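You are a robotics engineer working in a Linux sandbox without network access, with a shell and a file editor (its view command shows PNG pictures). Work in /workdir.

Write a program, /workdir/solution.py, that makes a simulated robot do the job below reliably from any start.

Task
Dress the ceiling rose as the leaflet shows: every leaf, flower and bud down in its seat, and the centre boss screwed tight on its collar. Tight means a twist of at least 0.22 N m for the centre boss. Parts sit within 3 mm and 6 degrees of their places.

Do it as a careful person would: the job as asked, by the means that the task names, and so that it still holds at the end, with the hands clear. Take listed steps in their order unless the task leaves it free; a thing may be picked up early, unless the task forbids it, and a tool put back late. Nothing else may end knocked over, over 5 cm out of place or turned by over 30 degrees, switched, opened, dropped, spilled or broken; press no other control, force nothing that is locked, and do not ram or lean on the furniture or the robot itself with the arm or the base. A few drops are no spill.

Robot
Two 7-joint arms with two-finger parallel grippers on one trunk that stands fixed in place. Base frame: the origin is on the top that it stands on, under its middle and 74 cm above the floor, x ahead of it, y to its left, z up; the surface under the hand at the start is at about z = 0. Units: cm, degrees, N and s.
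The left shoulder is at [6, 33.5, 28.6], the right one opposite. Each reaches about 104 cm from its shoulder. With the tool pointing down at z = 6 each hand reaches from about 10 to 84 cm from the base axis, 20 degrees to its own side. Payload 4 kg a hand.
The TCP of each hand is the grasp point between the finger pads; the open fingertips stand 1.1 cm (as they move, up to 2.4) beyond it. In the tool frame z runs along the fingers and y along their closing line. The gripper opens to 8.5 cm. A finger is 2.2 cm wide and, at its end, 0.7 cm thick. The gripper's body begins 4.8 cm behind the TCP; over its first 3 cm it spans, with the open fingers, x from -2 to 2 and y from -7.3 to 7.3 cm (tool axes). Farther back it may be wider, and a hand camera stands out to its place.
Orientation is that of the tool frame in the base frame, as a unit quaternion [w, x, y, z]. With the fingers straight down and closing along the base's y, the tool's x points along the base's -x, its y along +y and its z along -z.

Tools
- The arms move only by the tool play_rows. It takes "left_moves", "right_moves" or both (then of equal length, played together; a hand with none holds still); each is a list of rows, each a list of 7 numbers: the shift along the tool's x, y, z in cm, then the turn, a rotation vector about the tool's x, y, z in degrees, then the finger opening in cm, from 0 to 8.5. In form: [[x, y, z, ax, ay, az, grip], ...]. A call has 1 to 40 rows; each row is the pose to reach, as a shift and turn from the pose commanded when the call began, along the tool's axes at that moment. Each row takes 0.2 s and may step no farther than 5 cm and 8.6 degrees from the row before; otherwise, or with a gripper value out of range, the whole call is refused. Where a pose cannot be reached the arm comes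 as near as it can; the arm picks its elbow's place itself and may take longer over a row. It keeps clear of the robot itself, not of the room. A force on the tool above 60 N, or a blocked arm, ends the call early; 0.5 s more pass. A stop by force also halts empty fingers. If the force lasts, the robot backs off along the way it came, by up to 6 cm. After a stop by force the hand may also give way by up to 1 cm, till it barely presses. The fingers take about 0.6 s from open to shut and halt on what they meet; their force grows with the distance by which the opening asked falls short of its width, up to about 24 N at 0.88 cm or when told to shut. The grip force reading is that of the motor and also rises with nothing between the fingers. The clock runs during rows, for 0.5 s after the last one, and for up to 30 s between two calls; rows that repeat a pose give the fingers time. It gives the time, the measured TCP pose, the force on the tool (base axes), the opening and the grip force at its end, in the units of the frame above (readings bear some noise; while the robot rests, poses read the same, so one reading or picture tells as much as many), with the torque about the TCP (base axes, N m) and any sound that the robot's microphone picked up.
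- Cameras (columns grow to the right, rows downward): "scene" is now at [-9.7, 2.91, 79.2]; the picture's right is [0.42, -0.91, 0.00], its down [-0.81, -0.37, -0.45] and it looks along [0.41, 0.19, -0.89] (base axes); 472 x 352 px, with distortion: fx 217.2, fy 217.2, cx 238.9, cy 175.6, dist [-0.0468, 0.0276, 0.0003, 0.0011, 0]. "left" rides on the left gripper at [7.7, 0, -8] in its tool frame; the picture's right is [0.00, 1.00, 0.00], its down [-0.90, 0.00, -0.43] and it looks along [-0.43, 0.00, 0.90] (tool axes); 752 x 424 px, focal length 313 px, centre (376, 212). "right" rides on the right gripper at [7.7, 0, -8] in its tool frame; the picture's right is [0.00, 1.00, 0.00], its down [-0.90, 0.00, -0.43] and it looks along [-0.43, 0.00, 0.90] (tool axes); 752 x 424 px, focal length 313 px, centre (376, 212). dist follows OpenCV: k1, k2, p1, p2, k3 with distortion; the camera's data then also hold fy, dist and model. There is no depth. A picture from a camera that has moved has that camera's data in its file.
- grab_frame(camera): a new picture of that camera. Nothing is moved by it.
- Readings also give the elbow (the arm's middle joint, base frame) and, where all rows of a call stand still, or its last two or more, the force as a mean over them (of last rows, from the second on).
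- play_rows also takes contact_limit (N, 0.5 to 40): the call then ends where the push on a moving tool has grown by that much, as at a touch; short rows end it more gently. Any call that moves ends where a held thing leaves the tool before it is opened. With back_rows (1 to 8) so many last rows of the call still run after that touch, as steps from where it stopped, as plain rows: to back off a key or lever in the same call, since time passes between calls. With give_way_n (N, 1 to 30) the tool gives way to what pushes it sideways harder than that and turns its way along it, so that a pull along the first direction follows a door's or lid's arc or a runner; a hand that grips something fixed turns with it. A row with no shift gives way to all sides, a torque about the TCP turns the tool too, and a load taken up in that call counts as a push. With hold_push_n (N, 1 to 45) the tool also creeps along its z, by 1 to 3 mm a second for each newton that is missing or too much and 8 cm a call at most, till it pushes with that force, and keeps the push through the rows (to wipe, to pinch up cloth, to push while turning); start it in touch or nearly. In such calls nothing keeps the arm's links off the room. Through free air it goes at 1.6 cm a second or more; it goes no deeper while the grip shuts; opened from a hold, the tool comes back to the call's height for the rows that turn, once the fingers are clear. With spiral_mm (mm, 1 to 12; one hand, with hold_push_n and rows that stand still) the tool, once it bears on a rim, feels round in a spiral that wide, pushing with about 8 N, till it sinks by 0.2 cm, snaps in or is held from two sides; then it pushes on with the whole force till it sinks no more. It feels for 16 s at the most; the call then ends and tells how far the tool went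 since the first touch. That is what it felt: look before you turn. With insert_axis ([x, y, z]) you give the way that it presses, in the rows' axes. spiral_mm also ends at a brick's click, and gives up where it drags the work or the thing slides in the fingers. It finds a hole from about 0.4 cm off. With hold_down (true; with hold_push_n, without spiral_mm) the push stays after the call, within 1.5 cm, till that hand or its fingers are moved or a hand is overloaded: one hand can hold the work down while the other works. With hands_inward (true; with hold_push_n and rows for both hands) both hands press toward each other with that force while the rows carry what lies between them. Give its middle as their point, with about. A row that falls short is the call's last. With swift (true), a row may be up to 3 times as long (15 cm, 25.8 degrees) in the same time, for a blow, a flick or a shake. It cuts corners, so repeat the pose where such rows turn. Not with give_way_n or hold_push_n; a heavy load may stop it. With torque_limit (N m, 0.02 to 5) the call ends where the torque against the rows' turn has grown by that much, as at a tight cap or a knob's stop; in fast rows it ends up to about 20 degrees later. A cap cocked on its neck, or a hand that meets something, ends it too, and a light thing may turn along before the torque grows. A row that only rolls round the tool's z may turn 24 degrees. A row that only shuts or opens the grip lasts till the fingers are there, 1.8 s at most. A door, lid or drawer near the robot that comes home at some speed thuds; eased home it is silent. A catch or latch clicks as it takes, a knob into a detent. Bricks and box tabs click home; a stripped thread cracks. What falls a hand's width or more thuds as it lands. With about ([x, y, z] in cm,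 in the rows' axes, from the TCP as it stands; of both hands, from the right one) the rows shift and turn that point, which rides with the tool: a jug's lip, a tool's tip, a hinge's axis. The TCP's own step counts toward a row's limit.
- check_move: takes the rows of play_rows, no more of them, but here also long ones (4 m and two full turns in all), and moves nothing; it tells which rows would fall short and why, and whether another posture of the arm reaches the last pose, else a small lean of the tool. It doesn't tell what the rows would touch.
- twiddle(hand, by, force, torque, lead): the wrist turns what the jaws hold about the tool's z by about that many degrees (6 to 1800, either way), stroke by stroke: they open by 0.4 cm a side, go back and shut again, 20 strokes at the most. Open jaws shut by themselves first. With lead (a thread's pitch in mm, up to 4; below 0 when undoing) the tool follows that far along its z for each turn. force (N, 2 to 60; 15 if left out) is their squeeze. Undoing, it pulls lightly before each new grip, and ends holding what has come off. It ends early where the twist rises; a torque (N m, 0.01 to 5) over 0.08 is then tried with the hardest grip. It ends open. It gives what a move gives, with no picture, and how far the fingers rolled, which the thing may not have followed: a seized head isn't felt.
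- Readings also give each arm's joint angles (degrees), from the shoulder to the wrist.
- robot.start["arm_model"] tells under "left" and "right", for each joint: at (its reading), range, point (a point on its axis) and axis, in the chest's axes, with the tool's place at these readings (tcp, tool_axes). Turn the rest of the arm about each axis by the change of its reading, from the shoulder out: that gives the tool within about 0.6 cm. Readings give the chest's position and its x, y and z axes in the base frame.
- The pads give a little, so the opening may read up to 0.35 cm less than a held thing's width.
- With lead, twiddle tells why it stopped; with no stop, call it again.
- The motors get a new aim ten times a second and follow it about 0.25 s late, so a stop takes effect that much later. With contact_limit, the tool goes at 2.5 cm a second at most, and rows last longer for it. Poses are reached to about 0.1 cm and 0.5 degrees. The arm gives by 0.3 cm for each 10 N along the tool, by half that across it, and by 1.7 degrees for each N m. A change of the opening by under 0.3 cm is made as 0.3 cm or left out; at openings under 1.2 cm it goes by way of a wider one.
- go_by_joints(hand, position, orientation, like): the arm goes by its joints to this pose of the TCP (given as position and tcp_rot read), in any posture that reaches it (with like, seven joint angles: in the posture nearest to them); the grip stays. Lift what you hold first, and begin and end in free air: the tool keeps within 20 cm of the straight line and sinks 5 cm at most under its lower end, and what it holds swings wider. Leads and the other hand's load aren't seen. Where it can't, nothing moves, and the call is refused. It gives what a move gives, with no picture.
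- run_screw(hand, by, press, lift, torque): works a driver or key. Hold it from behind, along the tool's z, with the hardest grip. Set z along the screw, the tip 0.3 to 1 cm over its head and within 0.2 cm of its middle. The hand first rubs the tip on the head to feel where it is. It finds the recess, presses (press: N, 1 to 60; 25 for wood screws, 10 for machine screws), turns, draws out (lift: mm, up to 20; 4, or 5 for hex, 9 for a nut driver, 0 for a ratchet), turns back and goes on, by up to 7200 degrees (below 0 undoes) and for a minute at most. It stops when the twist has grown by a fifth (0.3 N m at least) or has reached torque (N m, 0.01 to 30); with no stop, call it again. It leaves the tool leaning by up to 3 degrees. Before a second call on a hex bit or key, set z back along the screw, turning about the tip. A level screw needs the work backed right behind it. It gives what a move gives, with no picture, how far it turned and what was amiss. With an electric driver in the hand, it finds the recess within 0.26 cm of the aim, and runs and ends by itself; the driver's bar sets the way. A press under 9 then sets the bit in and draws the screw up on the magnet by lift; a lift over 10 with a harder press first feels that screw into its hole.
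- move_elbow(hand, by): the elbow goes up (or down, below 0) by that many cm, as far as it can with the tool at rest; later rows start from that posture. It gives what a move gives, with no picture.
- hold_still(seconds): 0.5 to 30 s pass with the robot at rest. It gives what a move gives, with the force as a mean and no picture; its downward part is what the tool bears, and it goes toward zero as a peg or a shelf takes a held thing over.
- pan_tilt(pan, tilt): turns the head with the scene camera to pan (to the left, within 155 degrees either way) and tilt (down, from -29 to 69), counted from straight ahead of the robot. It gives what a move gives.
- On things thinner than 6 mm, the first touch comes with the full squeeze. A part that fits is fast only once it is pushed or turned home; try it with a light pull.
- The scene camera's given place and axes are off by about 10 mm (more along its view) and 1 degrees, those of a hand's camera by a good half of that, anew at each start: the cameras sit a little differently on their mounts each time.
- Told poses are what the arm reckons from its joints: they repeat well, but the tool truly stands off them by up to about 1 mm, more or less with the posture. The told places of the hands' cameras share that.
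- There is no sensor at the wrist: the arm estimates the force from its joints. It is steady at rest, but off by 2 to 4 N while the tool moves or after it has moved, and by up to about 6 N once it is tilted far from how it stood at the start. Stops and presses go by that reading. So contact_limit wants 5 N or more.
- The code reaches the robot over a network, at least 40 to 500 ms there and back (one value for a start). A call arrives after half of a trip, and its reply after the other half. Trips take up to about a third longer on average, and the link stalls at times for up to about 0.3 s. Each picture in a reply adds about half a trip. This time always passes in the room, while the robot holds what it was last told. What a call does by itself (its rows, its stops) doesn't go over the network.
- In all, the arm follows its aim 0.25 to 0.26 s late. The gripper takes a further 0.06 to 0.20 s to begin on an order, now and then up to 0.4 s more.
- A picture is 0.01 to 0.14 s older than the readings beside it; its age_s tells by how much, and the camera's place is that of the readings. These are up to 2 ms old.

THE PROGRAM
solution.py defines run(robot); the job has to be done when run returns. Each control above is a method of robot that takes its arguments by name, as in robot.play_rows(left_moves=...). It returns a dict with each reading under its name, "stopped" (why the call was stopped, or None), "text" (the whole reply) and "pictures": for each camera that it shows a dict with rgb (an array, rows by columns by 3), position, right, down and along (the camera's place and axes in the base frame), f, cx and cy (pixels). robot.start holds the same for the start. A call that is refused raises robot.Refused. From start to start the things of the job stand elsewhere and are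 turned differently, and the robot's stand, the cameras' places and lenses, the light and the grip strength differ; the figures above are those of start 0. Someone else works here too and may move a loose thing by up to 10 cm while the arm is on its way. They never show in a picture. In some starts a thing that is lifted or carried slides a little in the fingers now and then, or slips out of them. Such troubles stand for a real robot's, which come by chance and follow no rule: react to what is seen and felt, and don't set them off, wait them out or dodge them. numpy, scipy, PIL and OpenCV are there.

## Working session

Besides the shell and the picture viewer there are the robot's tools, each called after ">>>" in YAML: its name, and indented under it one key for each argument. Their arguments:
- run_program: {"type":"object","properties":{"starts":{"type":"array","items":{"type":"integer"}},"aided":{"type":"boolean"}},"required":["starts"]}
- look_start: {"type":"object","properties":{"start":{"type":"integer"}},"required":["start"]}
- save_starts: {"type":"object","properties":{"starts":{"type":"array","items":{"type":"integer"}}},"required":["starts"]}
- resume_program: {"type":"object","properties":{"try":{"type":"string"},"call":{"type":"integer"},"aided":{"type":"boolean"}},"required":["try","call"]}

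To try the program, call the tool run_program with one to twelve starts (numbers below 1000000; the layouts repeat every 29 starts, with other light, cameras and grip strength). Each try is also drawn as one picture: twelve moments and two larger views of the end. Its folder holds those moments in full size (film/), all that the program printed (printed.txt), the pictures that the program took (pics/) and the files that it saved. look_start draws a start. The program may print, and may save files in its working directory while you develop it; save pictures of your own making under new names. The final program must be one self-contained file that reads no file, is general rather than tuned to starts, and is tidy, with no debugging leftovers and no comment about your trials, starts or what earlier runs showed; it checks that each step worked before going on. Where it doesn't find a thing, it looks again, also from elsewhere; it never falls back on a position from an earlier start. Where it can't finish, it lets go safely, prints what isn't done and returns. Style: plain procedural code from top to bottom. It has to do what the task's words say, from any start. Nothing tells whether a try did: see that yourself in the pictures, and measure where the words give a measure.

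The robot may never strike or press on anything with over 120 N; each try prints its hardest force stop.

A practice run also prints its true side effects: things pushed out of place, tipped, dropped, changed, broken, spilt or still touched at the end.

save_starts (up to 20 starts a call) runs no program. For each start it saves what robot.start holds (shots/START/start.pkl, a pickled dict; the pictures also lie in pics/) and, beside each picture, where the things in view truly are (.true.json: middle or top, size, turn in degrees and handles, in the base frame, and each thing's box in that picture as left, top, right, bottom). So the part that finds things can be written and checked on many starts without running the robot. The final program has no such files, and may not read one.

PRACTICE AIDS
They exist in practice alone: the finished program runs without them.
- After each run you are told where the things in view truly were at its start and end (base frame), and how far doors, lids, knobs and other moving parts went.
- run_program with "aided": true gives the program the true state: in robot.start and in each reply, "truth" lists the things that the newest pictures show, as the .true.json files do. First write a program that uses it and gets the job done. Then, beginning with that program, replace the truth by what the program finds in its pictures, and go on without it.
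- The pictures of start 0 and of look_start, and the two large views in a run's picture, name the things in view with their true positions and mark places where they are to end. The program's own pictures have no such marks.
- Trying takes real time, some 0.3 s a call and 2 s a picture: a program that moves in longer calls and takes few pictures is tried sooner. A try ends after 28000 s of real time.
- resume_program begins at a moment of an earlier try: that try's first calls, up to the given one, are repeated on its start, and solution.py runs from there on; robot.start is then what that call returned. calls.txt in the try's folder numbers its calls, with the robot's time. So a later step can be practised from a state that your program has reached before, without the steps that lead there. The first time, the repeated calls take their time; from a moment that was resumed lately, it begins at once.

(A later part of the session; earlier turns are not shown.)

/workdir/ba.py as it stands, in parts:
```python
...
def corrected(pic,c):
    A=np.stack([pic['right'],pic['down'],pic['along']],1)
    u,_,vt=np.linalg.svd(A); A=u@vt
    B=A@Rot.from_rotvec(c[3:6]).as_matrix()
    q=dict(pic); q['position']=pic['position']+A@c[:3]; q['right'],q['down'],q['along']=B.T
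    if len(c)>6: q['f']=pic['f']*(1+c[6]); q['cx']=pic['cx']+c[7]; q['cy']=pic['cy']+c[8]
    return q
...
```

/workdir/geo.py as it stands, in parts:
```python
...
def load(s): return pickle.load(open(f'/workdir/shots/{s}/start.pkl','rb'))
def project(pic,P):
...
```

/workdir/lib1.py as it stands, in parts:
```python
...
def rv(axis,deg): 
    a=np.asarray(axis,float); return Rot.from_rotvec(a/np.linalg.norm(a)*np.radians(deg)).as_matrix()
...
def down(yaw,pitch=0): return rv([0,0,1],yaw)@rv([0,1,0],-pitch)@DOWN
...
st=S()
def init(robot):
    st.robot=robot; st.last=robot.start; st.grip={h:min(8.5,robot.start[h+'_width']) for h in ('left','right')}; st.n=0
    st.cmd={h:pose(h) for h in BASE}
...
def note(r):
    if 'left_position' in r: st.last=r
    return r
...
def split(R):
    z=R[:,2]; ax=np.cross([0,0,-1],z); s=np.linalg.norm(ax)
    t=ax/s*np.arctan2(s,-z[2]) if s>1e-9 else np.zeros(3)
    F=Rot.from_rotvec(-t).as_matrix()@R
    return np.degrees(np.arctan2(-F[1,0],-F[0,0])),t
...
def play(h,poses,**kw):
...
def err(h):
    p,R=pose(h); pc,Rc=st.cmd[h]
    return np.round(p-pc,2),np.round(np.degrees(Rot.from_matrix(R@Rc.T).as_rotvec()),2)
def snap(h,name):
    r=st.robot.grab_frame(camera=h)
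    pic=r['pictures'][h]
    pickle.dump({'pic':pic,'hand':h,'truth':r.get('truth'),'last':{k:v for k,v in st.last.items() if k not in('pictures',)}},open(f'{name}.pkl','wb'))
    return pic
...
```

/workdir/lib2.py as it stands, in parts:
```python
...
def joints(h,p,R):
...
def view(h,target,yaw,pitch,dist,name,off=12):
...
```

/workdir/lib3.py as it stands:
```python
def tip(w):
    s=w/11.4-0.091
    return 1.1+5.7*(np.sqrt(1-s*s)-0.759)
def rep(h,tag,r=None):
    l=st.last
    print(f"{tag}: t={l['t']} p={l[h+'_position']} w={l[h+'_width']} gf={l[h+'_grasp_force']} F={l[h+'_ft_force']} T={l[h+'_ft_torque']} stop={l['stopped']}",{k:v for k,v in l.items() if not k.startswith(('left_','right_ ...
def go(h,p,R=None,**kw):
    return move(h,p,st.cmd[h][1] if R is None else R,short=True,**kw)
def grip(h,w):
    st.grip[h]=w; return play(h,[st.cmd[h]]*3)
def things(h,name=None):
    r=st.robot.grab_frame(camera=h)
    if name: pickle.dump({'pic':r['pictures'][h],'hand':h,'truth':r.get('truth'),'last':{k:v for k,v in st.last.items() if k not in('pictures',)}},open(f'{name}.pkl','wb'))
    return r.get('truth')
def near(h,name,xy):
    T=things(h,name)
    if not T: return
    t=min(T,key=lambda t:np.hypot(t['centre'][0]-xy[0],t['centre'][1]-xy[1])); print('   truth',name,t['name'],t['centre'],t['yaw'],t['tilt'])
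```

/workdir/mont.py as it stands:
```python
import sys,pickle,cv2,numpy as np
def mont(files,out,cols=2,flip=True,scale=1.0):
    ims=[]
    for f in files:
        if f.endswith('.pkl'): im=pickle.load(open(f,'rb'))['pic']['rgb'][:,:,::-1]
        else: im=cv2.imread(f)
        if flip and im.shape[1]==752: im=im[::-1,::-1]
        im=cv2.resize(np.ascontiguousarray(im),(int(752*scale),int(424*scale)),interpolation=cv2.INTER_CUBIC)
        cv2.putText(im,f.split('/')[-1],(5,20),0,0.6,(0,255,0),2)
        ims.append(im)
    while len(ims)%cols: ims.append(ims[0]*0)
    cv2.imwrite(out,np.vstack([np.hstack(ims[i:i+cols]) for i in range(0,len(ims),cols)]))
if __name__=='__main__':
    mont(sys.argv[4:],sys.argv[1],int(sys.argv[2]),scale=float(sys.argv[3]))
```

View /workdir/v/a.png

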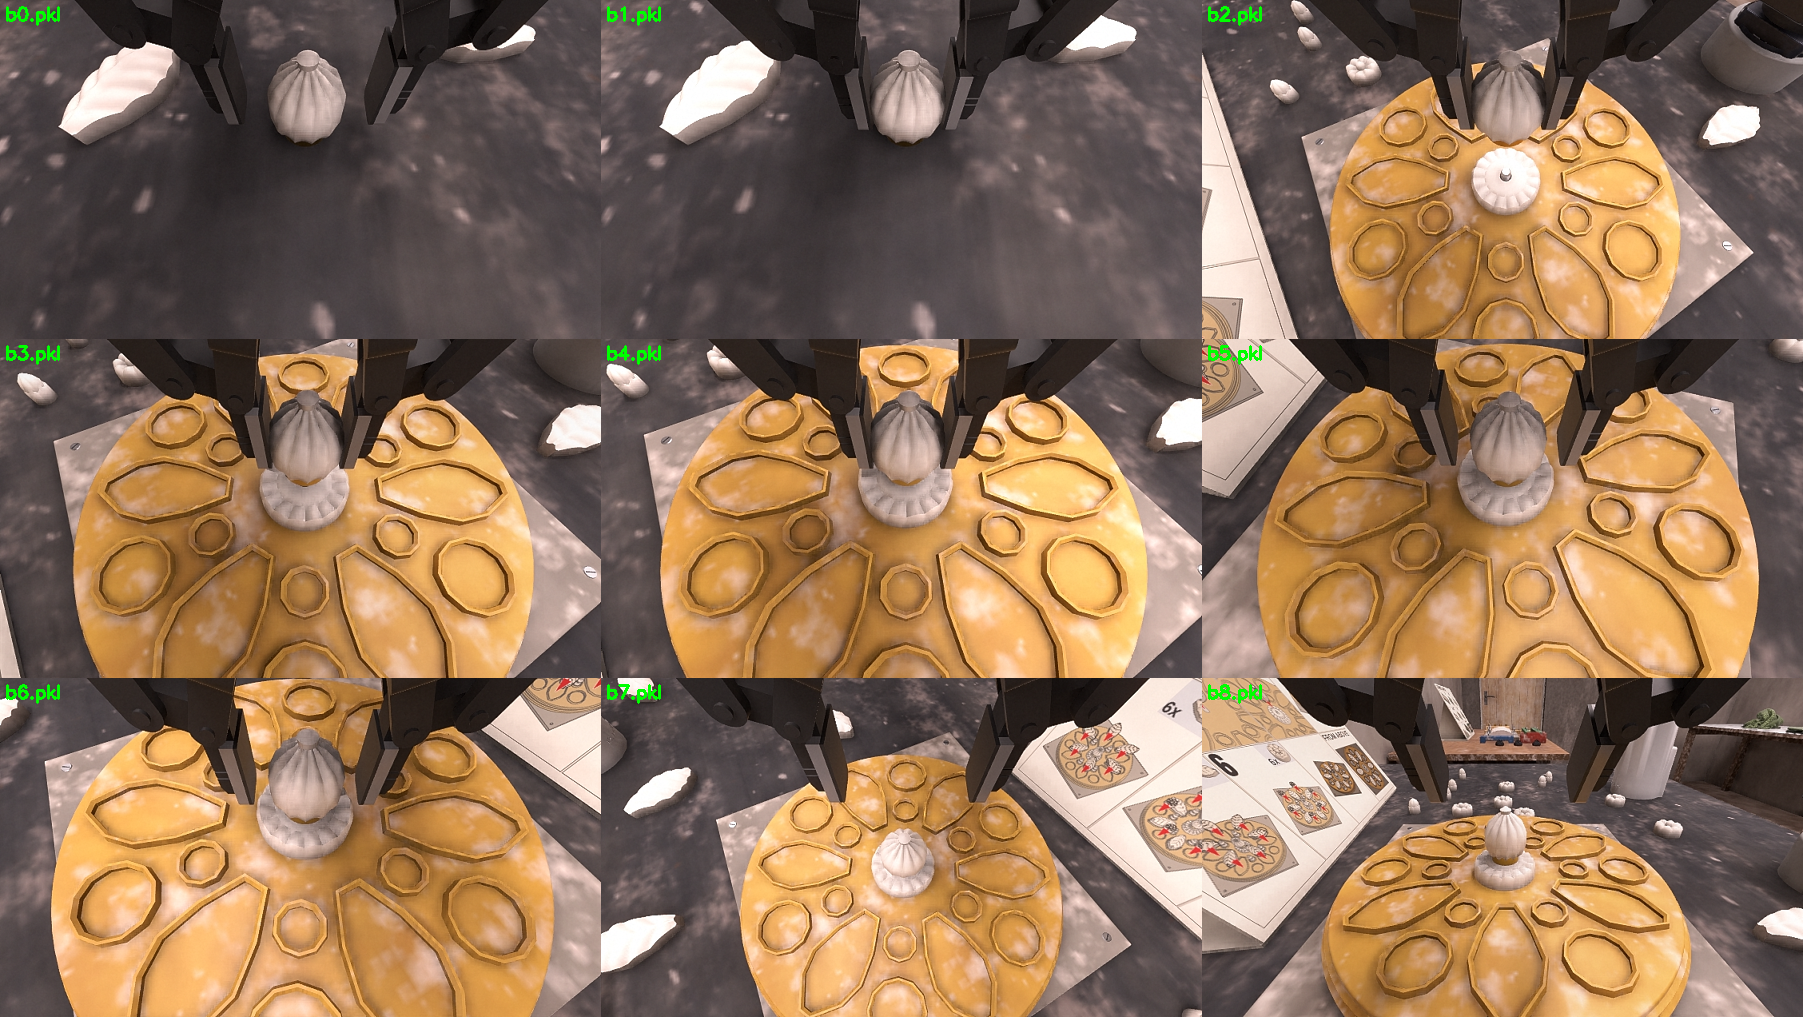

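View /workdir/runs/009_start11/film.png

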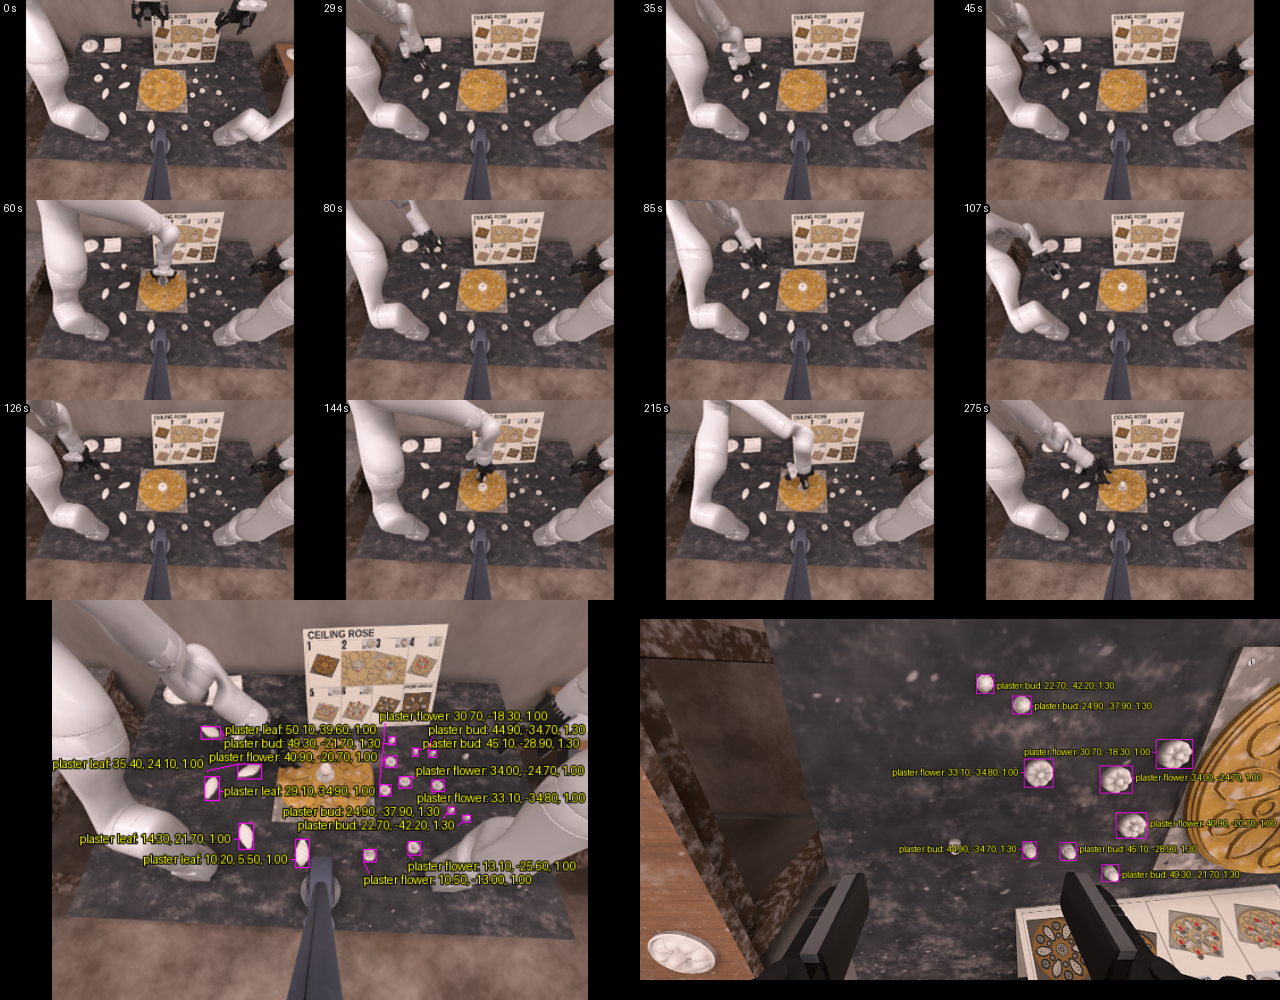

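```bash
cd /workdir; python3 - <<'E'
import pickle,glob
for f in sorted(glob.glob('runs/009_start11/b?.pkl')+glob.glob('runs/008_start11/c?.pkl')):
    d=pickle.load(open(f,'rb'))
    print(f,[ (t['name'],t['centre']) for t in d['truth'] if 'leaf' not in t['name'] and 'flower' not in t['name'] and 'bud' not in t['name']],len(d['truth']))
print(d['truth'])
E
ls runs/009_start11 runs/009_start11/film
```

```text
runs/008_start11/c0.pkl [] 16
runs/008_start11/c1.pkl [] 16
runs/008_start11/c2.pkl [] 16
runs/008_start11/c3.pkl [] 16
runs/008_start11/c4.pkl [] 16
runs/008_start11/c5.pkl [] 16
runs/008_start11/c6.pkl [] 16
runs/009_start11/b0.pkl [] 16
runs/009_start11/b1.pkl [] 16
runs/009_start11/b2.pkl [] 16
runs/009_start11/b3.pkl [] 16
runs/009_start11/b4.pkl [] 16
runs/009_start11/b5.pkl [] 16
runs/009_start11/b6.pkl [] 16
runs/009_start11/b7.pkl [] 16
runs/009_start11/b8.pkl [] 16
[{'name': 'plaster leaf', 'centre': [10.2, 5.5, 1.0], 'size': [7.6, 4.0, 2.0], 'yaw': -179.0, 'tilt': 0, 'foot_top_z': [0.0, 2.0]}, {'name': 'plaster flower', 'centre': [34.0, -24.7, 1.0], 'size': [3.4, 3.4, 2.0], 'yaw': -86.0, 'tilt': 0, 'foot_top_z': [0.0, 2.0]}, {'name': 'plaster bud', 'centre': [22.7, -42.2, 1.3], 'size': [1.8, 1.8, 2.6], 'yaw': -118.0, 'tilt': 0, 'foot_top_z': [0.0, 2.6]}, {'name': 'plaster leaf', 'centre': [29.1, 34.9, 1.0], 'size': [7.6, 4.0, 2.0], 'yaw': -6.0, 'tilt': 0, 'foot_top_z': [0.0, 2.0]}, {'name': 'plaster flower', 'centre': [33.1, -34.8, 1.0], 'size': [3.4, 3.4, 2.0], 'yaw': -62.0, 'tilt': 0, 'foot_top_z': [0.0, 2.0]}, {'name': 'plaster bud', 'centre': [24.9, -37.9, 1.3], 'size': [1.8, 1.8, 2.6], 'yaw': -61.0, 'tilt': 0, 'foot_top_z': [0.0, 2.6]}, {'name': 'plaster flower', 'centre': [40.9, -20.7, 1.0], 'size': [3.4, 3.4, 2.0], 'yaw': -159.0, 'tilt': 0, 'foot_top_z':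 [0.0, 2.0]}, {'name': 'plaster bud', 'centre': [45.1, -28.9, 1.3], 'size': [1.8, 1.8, 2.6], 'yaw': -14.0, 'tilt': 0, 'foot_top_z': [0.0, 2.6]}, {'name': 'plaster leaf', 'centre': [35.4, 24.1, 1.0], 'size': [7.6, 4.0, 2.0], 'yaw': -59.0, 'tilt': 0, 'foot_top_z': [0.0, 2.0]}, {'name': 'plaster flower', 'centre': [13.1, -25.6, 1.0], 'size': [3.4, 3.4, 2.0], 'yaw': -146.0, 'tilt': 0, 'foot_top_z': [0.0, 2.0]}, {'name': 'plaster bud', 'centre': [44.9, -34.7, 1.3], 'size': [1.8, 1.8, 2.6], 'yaw': -173.0, 'tilt': 0, 'foot_top_z': [0.0, 2.6]}, {'name': 'plaster leaf', 'centre': [50.1, 39.6, 1.0], 'size': [7.6, 4.0, 2.0], 'yaw': -120.0, 'tilt': 0, 'foot_top_z': [0.0, 2.0]}, {'name': 'plaster flower', 'centre': [30.7, -18.3, 1.0], 'size': [3.4, 3.4, 2.0], 'yaw': 156.0, 'tilt': 0, 'foot_top_z': [0.0, 2.0]}, {'name': 'plaster bud', 'centre': [49.3, -21.7, 1.3], 'size': [1.8, 1.8, 2.6], 'yaw': -106.0, 'tilt': 0, 'foot_top_z': [0.0, 2.6]}, {'name': 'plaster leaf', 'centre': [14.3, 21.7, 1.0], 'size': [7.6, 4.0, 2.0], 'yaw': 23.0, 'tilt': 0, 'foot_top_z': [0.0, 2.0]}, {'name': 'plaster flower', 'centre': [10.5, -13.0, 1.0], 'size': [3.4, 3.4, 2.0], 'yaw': -39.0, 'tilt': 0, 'foot_top_z': [0.0, 2.0]}]
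runs/009_start11:
b0.pkl
b1.pkl
b2.pkl
b3.pkl
b4.pkl
b5.pkl
b6.pkl
b7.pkl
b8.pkl
calls.txt
film
film.png
pics
printed.txt
solution.py

runs/009_start11/film:
00_0s.png
01_29s.png
02_35s.png
03_45s.png
04_60s.png
05_80s.png
06_85s.png
07_107s.png
08_126s.png
09_144s.png
10_215s.png
11_275s.png
```

```bash
cd /workdir; cat > ex3.py <<'E'
def run(robot):
    init(robot); h='left'
    C=np.array([34.15,-0.03])
    grip(h,0); rep(h,'grip'); snap(h,'t0')
    p,R=st.cmd[h]
    for k in range(1,13):
        play(h,[(p,R@rv([0,0,1],k*1.0))]*3)
        l=st.last; print(k,l['left_ft_torque'],np.round(err(h)[1],2),l['left_width'],l['stopped'],[ (a,l[a]) for a in l if 'sound' in a or 'hear' in a])
    snap(h,'t1')
    grip(h,5.2); rep(h,'open'); snap(h,'t2')
    for tq in (0.35,0.5,0.7,1.0):
        r=note(robot.twiddle(hand=h,by=200,force=15,torque=tq,lead=1.5)); print(tq,r['text'].split('head pan')[1],r['left_position'],r['left_ft_torque']); snap(h,f't{tq}')
E
cat lib1.py lib2.py lib3.py ex3.py > solution.py
```

```text
(no output)
```

>>> resume_program:
  try: "009_start11"
  call: 60
  aided: true

```text
start 11: the program ran to its end; ended at 361 s after 25 calls; force stops 0; side effects: none; picture: runs/010_start11/film.png
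truly, at the start (base frame, cm): plaster leaf middle [10.2, 5.5, 1.0], turned -179.0 degrees; plaster flower middle [34.0, -24.7, 1.0], turned -86.0 degrees; plaster bud middle [22.7, -42.2, 1.3], turned -118.0 degrees; plaster leaf middle [29.1, 34.9, 1.0], turned -6.0 degrees; plaster flower middle [33.1, -34.8, 1.0], turned -62.0 degrees; plaster bud middle [24.9, -37.9, 1.3], turned -61.0 degrees; plaster flower middle [40.9, -20.7, 1.0], turned -159.0 degrees; plaster bud middle [45.1, -28.9, 1.3], turned -14.0 degrees; plaster leaf middle [35.4, 24.1, 1.0], turned -59.0 degrees; plaster flower middle [13.1, -25.6, 1.0], turned -146.0 degrees; plaster bud middle [44.9, -34.7, 1.3], turned -173.0 degrees; plaster leaf middle [50.1, 39.6, 1.0], turned -120.0 degrees; plaster flower middle [30.7, -18.3, 1.0], turned 156.0 degrees; plaster bud middle [49.3, -21.7, 1.3], turned -106.0 degrees; plaster leaf middle [14.3, 21.7, 1.0], turned 23.0 degrees; plaster flower middle [10.5, -13.0, 1.0], turned -39.0 degrees
truly, at the end (base frame, cm): plaster leaf middle [10.2, 5.5, 1.0], turned -179.0 degrees; plaster flower middle [34.0, -24.7, 1.0], turned -86.0 degrees; plaster bud middle [22.7, -42.2, 1.3], turned -118.0 degrees; plaster leaf middle [29.1, 34.9, 1.0], turned -6.0 degrees; plaster flower middle [33.1, -34.8, 1.0], turned -62.0 degrees; plaster bud middle [24.9, -37.9, 1.3], turned -61.0 degrees; plaster flower middle [40.9, -20.7, 1.0], turned -159.0 degrees; plaster bud middle [45.1, -28.9, 1.3], turned -14.0 degrees; plaster leaf middle [35.4, 24.1, 1.0], turned -59.0 degrees; plaster flower middle [13.1, -25.6, 1.0], turned -146.0 degrees; plaster bud middle [44.9, -34.7, 1.3], turned -173.0 degrees; plaster leaf middle [50.1, 39.6, 1.0], turned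 -120.0 degrees; plaster flower middle [30.7, -18.3, 1.0], turned 156.0 degrees; plaster bud middle [49.3, -21.7, 1.3], turned -106.0 degrees; plaster leaf middle [14.3, 21.7, 1.0], turned 23.0 degrees; plaster flower middle [10.5, -13.0, 1.0], turned -39.0 degrees
grip: t=267.3 p=[34.07, -0.07, 7.49] w=3.53 gf=22.8 F=[0.5, 0.9, 0.1] T=[0.0, 0.3, -0.05] stop=None {}
1 [-0.26, 0.08, 0.39] [-0.    0.01  0.68] 3.53 None []
2 [-0.26, -0.06, 0.4] [-0.02  0.27  0.5 ] 3.53 None []
3 [-0.21, -0.27, 0.31] [0.04 0.18 0.58] 3.53 None []
4 [0.11, 0.15, 0.16] [0.04 0.18 0.5 ] 3.53 None []
5 [-0.01, -0.05, 0.04] [0.04 0.18 0.32] 3.56 None []
6 [0.0, -0.21, 0.2] [0.04 0.19 0.4 ] 3.56 None []
7 [-0.12, -0.22, 0.34] [0.04 0.19 0.32] 3.56 None []
8 [-0.3, -0.23, 0.24] [0.04 0.2  0.45] 3.56 None []
9 [-0.29, -0.11, 0.24] [0.04 0.2  0.37] 3.56 None []
10 [-0.33, 0.16, 0.3] [0.04 0.21 0.19] 3.56 None []
11 [-0.06, 0.4, 0.13] [0.04 0.22 0.47] 3.56 None []
12 [-0.16, 0.26, 0.19] [ 0.14 -0.24  0.04] 3.61 None []
open: t=284.5 p=[34.11, -0.05, 7.48] w=5.24 gf=0.1 F=[2.2, 0.3, 0.5] T=[-0.12, 0.28, 0.06] stop=None {}
0.35 , tilt: [3.5, 66.0]
fingers rolled: 17.0
strokes: 2
stopped: the twist at the wrist rose to the torque asked for [34.13, -0.06, 7.49] [0.02, -0.01, 0.03]
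0.5 , tilt: [3.5, 66.0]
fingers rolled: 200.0
strokes: 3 [34.24, 0.02, 7.53] [-0.14, 0.05, -0.08]
0.7 , tilt: [3.5, 66.0]
fingers rolled: 200.0
strokes: 3 [33.8, -0.12, 7.58] [-0.07, 0.09, -0.17]
1.0 , tilt: [3.5, 66.0]
fingers rolled: 200.0
strokes: 2 [34.19, -0.11, 7.67] [-0.23, 0.24, 0.02]
```

```bash
cd /workdir; cat > ribs.py <<'E'
from fitm import *
import sys
c=np.load('c11.npy')
def unroll(pic,C,prof,z0,res=1.0):
    a=np.radians(np.arange(0,360,res)); zs=np.arange(prof[-1][1],prof[0][1],-0.02); r=np.interp(zs,[p[1] for p in prof],[p[0] for p in prof])
    P=np.stack([C[0]+r[:,None]*np.cos(a),C[1]+r[:,None]*np.sin(a),z0+zs[:,None]+0*a],-1)
    uv=project(pic,P).astype('f4'); return cv2.remap(pic['rgb'][:,:,::-1].copy(),uv[...,0],uv[...,1],cv2.INTER_CUBIC)
BOSS=[(1.2,0),(1.2,0.7),(1.54,0.96),(1.81,1.6),(1.81,2.35),(1.73,3.1),(1.36,3.74),(0.6,4.3),(0.4,4.7),(0,5.0)]
ims=[]
for f in sys.argv[1:]:
    pic=corrected(pickle.load(open(f,'rb'))['pic'],c)
    im=unroll(pic,[34.15,-0.03],BOSS[4:9],3.9,0.3); cv2.putText(im,f[-10:],(5,20),0,0.6,(0,255,0),2); ims.append(im)
cv2.imwrite('v/a.png',np.vstack(ims))
E
R=runs/010_start11; python3 ribs.py runs/009_start11/b6.pkl $R/t0.pkl $R/t1.pkl $R/t2.pkl $R/t0.35.pkl $R/t0.5.pkl $R/t0.7.pkl $R/t1.0.pkl; python3 mont.py v/b.png 4 0.6  runs/009_start11/b6.pkl $R/t0.pkl $R/t1.pkl $R/t2.pkl $R/t0.35.pkl $R/t0.5.pkl $R/t0.7.pkl $R/t1.0.pkl
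```

```text
(no output)
```

View /workdir/v/a.png

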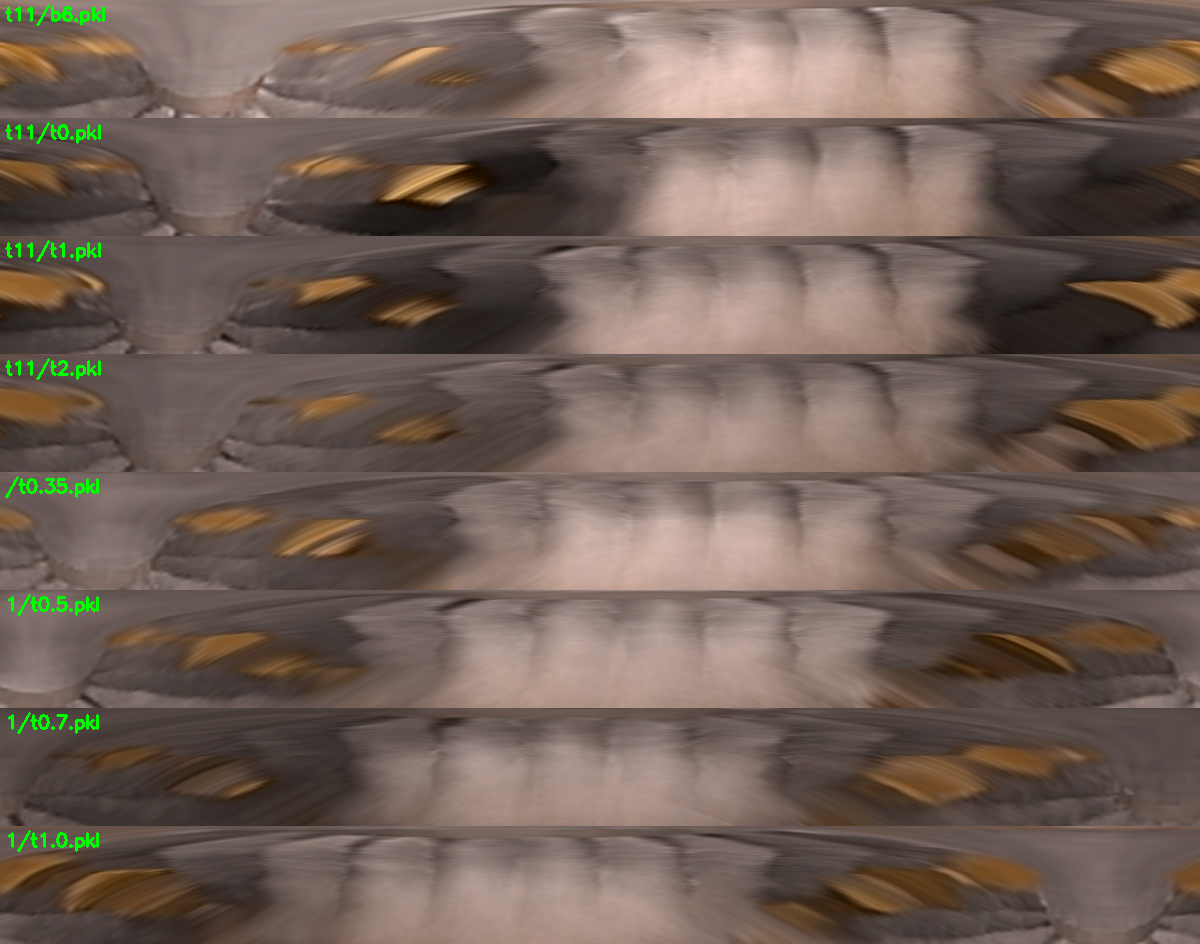

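View /workdir/v/b.png

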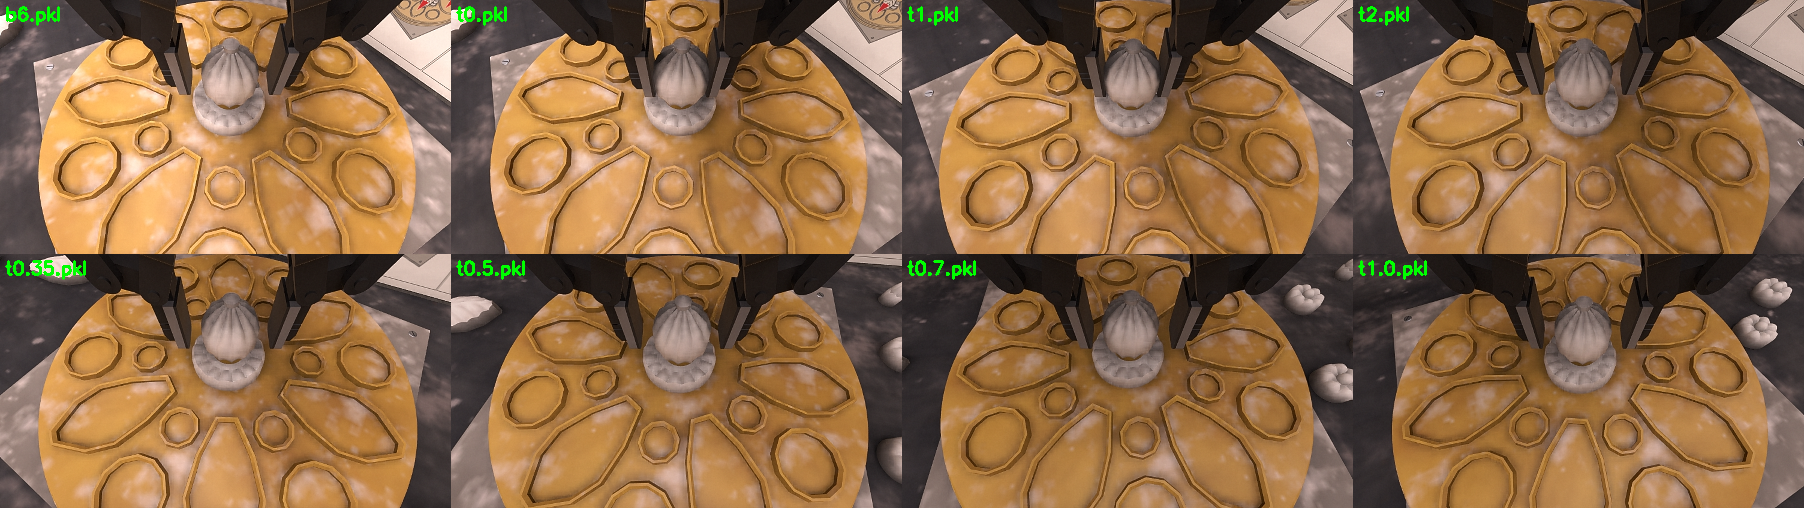

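```bash
cd /workdir; cat > ex4.py <<'E'
C=np.array([34.15,-0.03]); FLOOR=2.6
def pol(r,a): return C+r*np.array([np.cos(np.radians(a)),np.sin(np.radians(a))])
def pick_place(h,name,xy,yaw,w,dest,yaw2,off=0,err=(0,0),gap=0.55):
    u=lambda a: np.array([np.cos(np.radians(a)),np.sin(np.radians(a))])
    xy=np.array(xy)+off*u(yaw); dest=dest+off*u(yaw2)+err
    z=tip(w)+gap
    grip(h,w+2)
    if joints(h,[*xy,13],down(yaw)) is None: return
    snap(h,name+'0')
    go(h,[*xy,z+3],settle=2); snap(h,name+'1')
    go(h,[*xy,z],settle=2); snap(h,name+'2')
    grip(h,0); rep(h,name+' grip'); near(h,name+'3',xy)
    go(h,[*xy,13],settle=2); rep(h,name+' lift'); near(h,name+'4',xy)
    joints(h,[*dest,13],down(yaw2)); snap(h,name+'5')
    go(h,[*dest,z+FLOOR+1.2],settle=2); near(h,name+'6',dest)
    go(h,[*dest,z+FLOOR-0.3],step=0.1,contact_limit=5); rep(h,name+' down'); print('   sink',st.last[h+'_position'][2]-z-FLOOR); near(h,name+'7',dest)
    grip(h,w+0.8); near(h,name+'8',dest)
    go(h,[*dest,13],settle=2); near(h,name+'9',dest); print('   want',dest)
def run(robot):
    init(robot)
    joints('left',[35,45,22],down(-90))
    h='right'
    pick_place(h,'budA',[44.9,-34.7],180,1.8,pol(6.4,0),180)
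    pick_place(h,'budB',[45.1,-28.9],180,1.8,pol(6.4,-60),120,err=(0.35,0))
    pick_place(h,'flowA',[40.9,-20.7],180,3.4,pol(11,-120),150)
    pick_place(h,'flowB',[34.0,-24.7],180,3.4,pol(11,0),180,err=(0.3,0.1))
    joints(h,[35,-45,22],down(90))
    h='left'
    pick_place(h,'leafA',[35.4,24.1],121,4.0,pol(9,30),210,off=-0.62)
    pick_place(h,'leafB',[29.1,34.9],174,4.0,pol(9,-30),150,off=-0.62)
    pick_place(h,'leafC',[50.1,39.6],-120,4.0,pol(9,-90),-90,off=0.62,err=(0,0.3))
    for i,y in enumerate((60,120,180,240)):
        view(h,[*C,3],y,0,24,f'end{i}')
E
cat lib1.py lib2.py lib3.py ex4.py > solution.py
```

```text
(no output)
```

>>> resume_program:
  try: "009_start11"
  call: 65
  aided: true

```text
start 11: the program ran to its end; ended at 500 s after 161 calls; force stops 0; side effects: none; picture: runs/011_start11/film.png
truly, at the start (base frame, cm): plaster leaf middle [10.2, 5.5, 1.0], turned -179.0 degrees; plaster flower middle [34.0, -24.7, 1.0], turned -86.0 degrees; plaster bud middle [22.7, -42.2, 1.3], turned -118.0 degrees; plaster leaf middle [29.1, 34.9, 1.0], turned -6.0 degrees; plaster flower middle [33.1, -34.8, 1.0], turned -62.0 degrees; plaster bud middle [24.9, -37.9, 1.3], turned -61.0 degrees; plaster flower middle [40.9, -20.7, 1.0], turned -159.0 degrees; plaster bud middle [45.1, -28.9, 1.3], turned -14.0 degrees; plaster leaf middle [35.4, 24.1, 1.0], turned -59.0 degrees; plaster flower middle [13.1, -25.6, 1.0], turned -146.0 degrees; plaster bud middle [44.9, -34.7, 1.3], turned -173.0 degrees; plaster leaf middle [50.1, 39.6, 1.0], turned -120.0 degrees; plaster flower middle [30.7, -18.3, 1.0], turned 156.0 degrees; plaster bud middle [49.3, -21.7, 1.3], turned -106.0 degrees; plaster leaf middle [14.3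, 21.7, 1.0], turned 23.0 degrees; plaster flower middle [10.5, -13.0, 1.0], turned -39.0 degrees
truly, at the end (base frame, cm): plaster leaf middle [10.2, 5.5, 1.0], turned -179.0 degrees; plaster flower middle [45.4, 0.0, 3.9], turned -86.0 degrees; plaster bud middle [22.7, -42.2, 1.3], turned -118.0 degrees; plaster leaf middle [38.1, 35.8, 1.0], turned -7.0 degrees; plaster flower middle [33.1, -34.8, 1.0], turned -62.0 degrees; plaster bud middle [24.9, -37.9, 1.3], turned -61.0 degrees; plaster flower middle [28.5, -9.6, 3.6], turned 171.0 degrees; plaster bud middle [37.3, -5.6, 4.1], turned -73.0 degrees; plaster leaf middle [41.9, 4.5, 3.6], turned 30.0 degrees; plaster flower middle [13.1, -25.6, 1.0], turned -146.0 degrees; plaster bud middle [40.5, -0.1, 3.9], turned -173.0 degrees; plaster leaf middle [50.3, 40.3, 1.0], turned -121.0 degrees; plaster flower middle [30.7, -18.3, 1.0], turned 156.0 degrees; plaster bud middle [49.3, -21.7, 1.3], turned -106.0 degrees; plaster leaf middle [14.3, 21.7, 1.0], turned 23.0 degrees; plaster flower middle [10.5, -13.0, 1.0], turned -39.0 degrees
] -7.0 0
leafB lift: t=430.5 p=[29.71, 34.84, 13.01] w=0.0 gf=16.4 F=[2.5, 0.9, 0.7] T=[-0.14, 0.39, -0.12] stop=None {}
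   truth leafB4 plaster leaf [38.1, 35.8, 1.0] -7.0 0
  joints [ 46.  39.   0.  85.   0.  56. -16.] [45.0, 38.9, -1.5, 84.7, 1.0, 56.4, -16.8] dt 3.6 None [-0.02 -0.04 -0.01] [-0.11  0.03  0.09]
   truth leafB6 plaster bud [40.5, -0.1, 3.9] -173.0 0
leafB down: t=439.7 p=[42.5, -4.85, 5.15] w=0.0 gf=16.8 F=[2.8, 0.7, 1.0] T=[-0.13, 0.38, -0.03] stop=None {}
   sink -0.27785754770882276
   truth leafB7 plaster bud [40.5, -0.1, 3.9] -173.0 0
   truth leafB8 plaster bud [40.5, -0.1, 3.9] -173.0 0
   truth leafB9 plaster bud [40.5, -0.1, 3.9] -173.0 0
   want [42.48116438 -4.84      ]
  joints [ -8.  30.   0. 102.   0.  48. -52.] [-7.9, 29.8, 0.3, 102.6, -0.3, 47.6, -51.7] dt 3.2 None [-0.05 -0.   -0.02] [-0.1  -0.06  0.  ]
leafC grip: t=453.8 p=[49.78, 39.1, 2.88] w=4.0 gf=22.7 F=[1.3, -0.2, 0.2] T=[-0.01, 0.15, -0.15] stop=None {}
   truth leafC3 plaster leaf [50.0, 39.6, 1.0] -120.0 0
STOPPED stopped in row 5 (left hand): the held thing left the tool; the commanded pose is now the measured one []
leafC lift: t=455.3 p=[49.77, 39.1, 13.05] w=0.76 gf=2.2 F=[1.3, 0.0, 0.3] T=[0.04, 0.18, 0.02] stop=stopped in row 5 (left hand): the held thing left the tool; the commanded pose is now the measured one {}
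   truth leafC4 plaster leaf [50.3, 40.3, 1.0] -121.0 0
  joints [  66.   38.   16.   89.  -12.   55. -137.] [66.1, 37.4, 15.9, 88.9, -11.4, 55.5, -136.8] dt 5.4 None [-0.02 -0.02 -0.06] [ 0.32  0.   -0.  ]
   truth leafC6 plaster bud [37.3, -5.6, 4.1] -73.0 21
leafC down: t=466.2 p=[34.15, -9.31, 5.12] w=0.0 gf=18.6 F=[1.7, -0.5, 1.5] T=[0.01, 0.22, -0.07] stop=None {}
   sink -0.307857547708823
   truth leafC7 plaster bud [37.3, -5.6, 4.1] -73.0 21
   truth leafC8 plaster bud [37.3, -5.6, 4.1] -73.0 21
   truth leafC9 plaster bud [37.3, -5.6, 4.1] -73.0 21
   want [34.15 -9.35]
  joints [ 47.  24.   0. 101.   0.  55.  73.] [46.9, 23.7, 0.2, 100.9, -0.2, 55.4, 73.5] dt 11.6 None [ 0.04 -0.05 -0.06] [-0.06  0.1   0.  ]
  joints [ 49.  22.   0. 104.   0.  54.  11.] [50.5, 22.0, 2.5, 103.7, -1.5, 54.3, 12.8] dt 4.3 None [-0.01 -0.02 -0.04] [-0.3   0.17 -0.16]
  joints [ 52.  23.   0. 102.   0.  55. -52.] [51.5, 22.9, 0.2, 102.2, -0.4, 54.9, -51.2] dt 4.3 None [ 0.03  0.01 -0.03] [-0.11  0.23  0.23]
  joints [  52.   25.    0.   98.    0.   56. -112.] [53.4, 25.3, 2.1, 98.2, -1.1, 56.7, -110.7] dt 4.1 None [-0.02  0.02 -0.04] [ 0.14  0.21 -0.16]
```

```bash
cd /workdir; R=runs/011_start11; grep -v joints $R/printed.txt | cut -c1-190 | head -90
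```

```text
budA grip: t=293.5 p=[44.84, -34.72, 3.03] w=1.76 gf=22.7 F=[0.6, 1.1, -1.2] T=[-0.13, 0.08, 0.04] stop=None {}
   truth budA3 plaster bud [44.9, -34.7, 1.3] -173.0 0
budA lift: t=295.4 p=[44.87, -34.71, 13.05] w=1.76 gf=23.1 F=[-0.3, -0.2, -0.4] T=[0.16, 0.05, -0.06] stop=None {}
   truth budA4 plaster bud [44.9, -34.7, 11.3] -173.0 0
   truth budA6 plaster bud [40.6, -0.1, 5.1] -173.0 0
STOPPED stopped in row 14 (right hand): the force on the tool changed by as much as was asked; the commanded pose now lies on the row's line, as far along as the tool got []
budA down: t=304.2 p=[40.44, -0.01, 5.59] w=1.76 gf=23.0 F=[-0.4, 0.8, 0.1] T=[-0.08, 0.11, 0.15] stop=stopped in row 14 (right hand): the force on the tool changed by as much as was asked; 
   sink -0.020932218751051668
   truth budA7 plaster bud [40.5, -0.1, 3.9] -173.0 0
   truth budA8 plaster bud [40.5, -0.1, 3.9] -173.0 0
   truth budA9 plaster bud [40.5, -0.1, 3.9] -173.0 0
   want [ 4.055e+01 -3.000e-02]
budB grip: t=317.3 p=[45.06, -28.9, 3.0] w=1.76 gf=23.0 F=[0.7, 0.7, -1.0] T=[-0.07, 0.26, 0.07] stop=None {}
   truth budB3 plaster bud [45.1, -28.9, 1.3] -14.0 0
budB lift: t=319.2 p=[45.03, -28.89, 13.05] w=1.76 gf=22.8 F=[-0.6, 1.1, -1.2] T=[-0.2, 0.0, -0.07] stop=None {}
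   truth budB4 plaster bud [45.1, -28.9, 11.3] -14.0 0
   truth budB6 plaster bud [37.7, -5.7, 5.1] -74.0 0
STOPPED stopped in row 11 (right hand): the force on the tool changed by as much as was asked; the commanded pose now lies on the row's line, as far along as the tool got []
budB down: t=329.7 p=[37.72, -5.56, 6.05] w=1.76 gf=22.6 F=[0.5, -0.1, 0.3] T=[-0.06, 0.03, -0.04] stop=stopped in row 11 (right hand): the force on the tool changed by as much as was asked;
   sink 0.4390677812489483
   truth budB7 plaster bud [37.7, -5.7, 4.3] -74.0 1
   truth budB8 plaster bud [37.3, -5.6, 4.1] -73.0 21
   truth budB9 plaster bud [37.3, -5.6, 4.1] -73.0 21
   want [37.7        -5.57256258]
flowA grip: t=345.1 p=[40.95, -20.7, 2.92] w=3.39 gf=22.7 F=[-0.7, 0.2, -0.5] T=[-0.12, -0.1, 0.19] stop=None {}
   truth flowA3 plaster flower [40.9, -20.7, 1.0] -159.0 0
flowA lift: t=347.1 p=[40.88, -20.76, 13.04] w=3.39 gf=22.8 F=[0.7, 0.3, -1.9] T=[-0.1, 0.18, 0.02] stop=None {}
   truth flowA4 plaster flower [40.9, -20.7, 11.1] -159.0 0
   truth flowA6 plaster flower [28.6, -9.6, 4.8] 171.0 0
STOPPED stopped in row 13 (right hand): the force on the tool changed by as much as was asked; the commanded pose now lies on the row's line, as far along as the tool got []
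flowA down: t=356.2 p=[28.63, -9.51, 5.71] w=3.39 gf=22.9 F=[0.2, 0.4, 0.3] T=[0.03, 0.11, 0.05] stop=stopped in row 13 (right hand): the force on the tool changed by as much as was asked; t
   sink 0.21005302645228907
   truth flowA7 plaster flower [28.6, -9.6, 3.8] 171.0 1
   truth flowA8 plaster flower [28.5, -9.6, 3.6] 171.0 0
   truth flowA9 plaster flower [28.5, -9.6, 3.6] 171.0 0
   want [28.65       -9.55627944]
flowB grip: t=370.4 p=[33.97, -24.67, 2.92] w=3.39 gf=22.9 F=[-0.7, 1.1, -1.1] T=[-0.15, 0.13, 0.07] stop=None {}
   truth flowB3 plaster flower [34.0, -24.7, 1.0] -86.0 0
flowB lift: t=372.2 p=[34.0, -24.7, 13.02] w=3.39 gf=22.8 F=[2.0, 0.6, -0.7] T=[-0.09, 0.4, -0.03] stop=None {}
   truth flowB4 plaster flower [34.0, -24.7, 11.1] -86.0 0
   truth flowB6 plaster flower [45.5, 0.0, 4.7] -86.0 0
STOPPED stopped in row 11 (right hand): the force on the tool changed by as much as was asked; the commanded pose now lies on the row's line, as far along as the tool got []
flowB down: t=379.9 p=[45.47, 0.08, 5.99] w=3.39 gf=22.5 F=[0.4, 0.3, -1.1] T=[-0.23, 0.16, -0.11] stop=stopped in row 11 (right hand): the force on the tool changed by as much as was asked;
   sink 0.4900530264522893
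   truth flowB7 plaster flower [45.5, 0.0, 4.0] -86.0 0
   truth flowB8 plaster flower [45.4, 0.0, 3.9] -86.0 10
   truth flowB9 plaster flower [45.4, 0.0, 3.9] -86.0 10
   want [45.45  0.07]
leafA grip: t=399.7 p=[35.7, 23.54, 2.81] w=4.0 gf=23.0 F=[1.9, 1.1, 1.4] T=[-0.21, 0.29, 0.04] stop=None {}
   truth leafA3 plaster leaf [35.3, 24.0, 1.0] -59.0 0
leafA lift: t=401.6 p=[35.73, 23.55, 13.05] w=4.0 gf=22.4 F=[1.4, 0.9, -0.8] T=[-0.06, 0.18, -0.03] stop=None {}
   truth leafA4 plaster leaf [35.3, 24.1, 11.2] -59.0 0
   truth leafA6 plaster leaf [41.9, 4.5, 4.8] 29.0 0
STOPPED stopped in row 14 (left hand): the force on the tool changed by as much as was asked; the commanded pose now lies on the row's line, as far along as the tool got []
leafA down: t=413.5 p=[42.42, 4.72, 5.49] w=4.0 gf=22.4 F=[2.0, 1.0, 0.9] T=[-0.2, 0.22, -0.07] stop=stopped in row 14 (left hand): the force on the tool changed by as much as was asked; the
   sink 0.0621424522911771
   truth leafA7 plaster leaf [41.9, 4.5, 3.6] 29.0 0
   truth leafA8 plaster leaf [41.9, 4.5, 3.6] 30.0 0
   truth leafA9 plaster leaf [41.9, 4.5, 3.6] 30.0 0
   want [42.48116438  4.78      ]
leafB grip: t=428.6 p=[29.7, 34.86, 2.83] w=0.0 gf=16.6 F=[0.7, 0.9, 0.4] T=[-0.21, 0.1, -0.06] stop=None {}
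   truth leafB3 plaster leaf [38.1, 35.8, 1.0] -7.0 0
leafB lift: t=430.5 p=[29.71, 34.84, 13.01] w=0.0 gf=16.4 F=[2.5, 0.9, 0.7] T=[-0.14, 0.39, -0.12] stop=None {}
   truth leafB4 plaster leaf [38.1, 35.8, 1.0] -7.0 0
   truth leafB6 plaster bud [40.5, -0.1, 3.9] -173.0 0
leafB down: t=439.7 p=[42.5, -4.85, 5.15] w=0.0 gf=16.8 F=[2.8, 0.7, 1.0] T=[-0.13, 0.38, -0.03] stop=None {}
   sink -0.27785754770882276
   truth leafB7 plaster bud [40.5, -0.1, 3.9] -173.0 0
   truth leafB8 plaster bud [40.5, -0.1, 3.9] -173.0 0
   truth leafB9 plaster bud [40.5, -0.1, 3.9] -173.0 0
   want [42.48116438 -4.84      ]
leafC grip: t=453.8 p=[49.78, 39.1, 2.88] w=4.0 gf=22.7 F=[1.3, -0.2, 0.2] T=[-0.01, 0.15, -0.15] stop=None {}
   truth leafC3 plaster leaf [50.0, 39.6, 1.0] -120.0 0
STOPPED stopped in row 5 (left hand): the held thing left the tool; the commanded pose is now the measured one []
leafC lift: t=455.3 p=[49.77, 39.1, 13.05] w=0.76 gf=2.2 F=[1.3, 0.0, 0.3] T=[0.04, 0.18, 0.02] stop=stopped in row 5 (left hand): the held thing left the tool; the commanded pose is now the
   truth leafC4 plaster leaf [50.3, 40.3, 1.0] -121.0 0
   truth leafC6 plaster bud [37.3, -5.6, 4.1] -73.0 21
leafC down: t=466.2 p=[34.15, -9.31, 5.12] w=0.0 gf=18.6 F=[1.7, -0.5, 1.5] T=[0.01, 0.22, -0.07] stop=None {}
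   sink -0.307857547708823
   truth leafC7 plaster bud [37.3, -5.6, 4.1] -73.0 21
   truth leafC8 plaster bud [37.3, -5.6, 4.1] -73.0 21
   truth leafC9 plaster bud [37.3, -5.6, 4.1] -73.0 21
   want [34.15 -9.35]
```

```bash
cd /workdir; R=runs/011_start11; python3 mont.py v/a.png 4 0.6 $R/leafB{0,1,2}.pkl $R/leafC{0,1,2,3,4}.pkl $R/leafA{3,4,6,7,8,9}.pkl $R/budA{3,7}.pkl $R/budB{7,9}.pkl $R/flowA{3,7}.pkl $R/flowB9.pkl $R/end{0,1,2}.pkl; python3 - <<'E'
import pickle
for n in ['leafA9','leafB0','leafB1','leafB2']:
    d=pickle.load(open(f'runs/011_start11/{n}.pkl','rb')); print(n,[t['centre'] for t in d['truth'] if 'leaf' in t['name']])
E
```

```text
leafA9 [[10.2, 5.5, 1.0], [29.1, 34.9, 1.0], [41.9, 4.5, 3.6], [50.1, 39.6, 1.0], [14.3, 21.7, 1.0]]
leafB0 [[10.2, 5.5, 1.0], [29.1, 34.9, 1.0], [13.0, 44.0, 1.0], [41.9, 4.5, 3.6], [50.1, 39.6, 1.0], [14.3, 21.7, 1.0]]
leafB1 [[10.2, 5.5, 1.0], [38.1, 35.8, 1.0], [13.0, 44.0, 1.0], [41.9, 4.5, 3.6], [50.1, 39.6, 1.0], [14.3, 21.7, 1.0]]
leafB2 [[10.2, 5.5, 1.0], [38.1, 35.8, 1.0], [41.9, 4.5, 3.6], [50.1, 39.6, 1.0], [14.3, 21.7, 1.0]]
```

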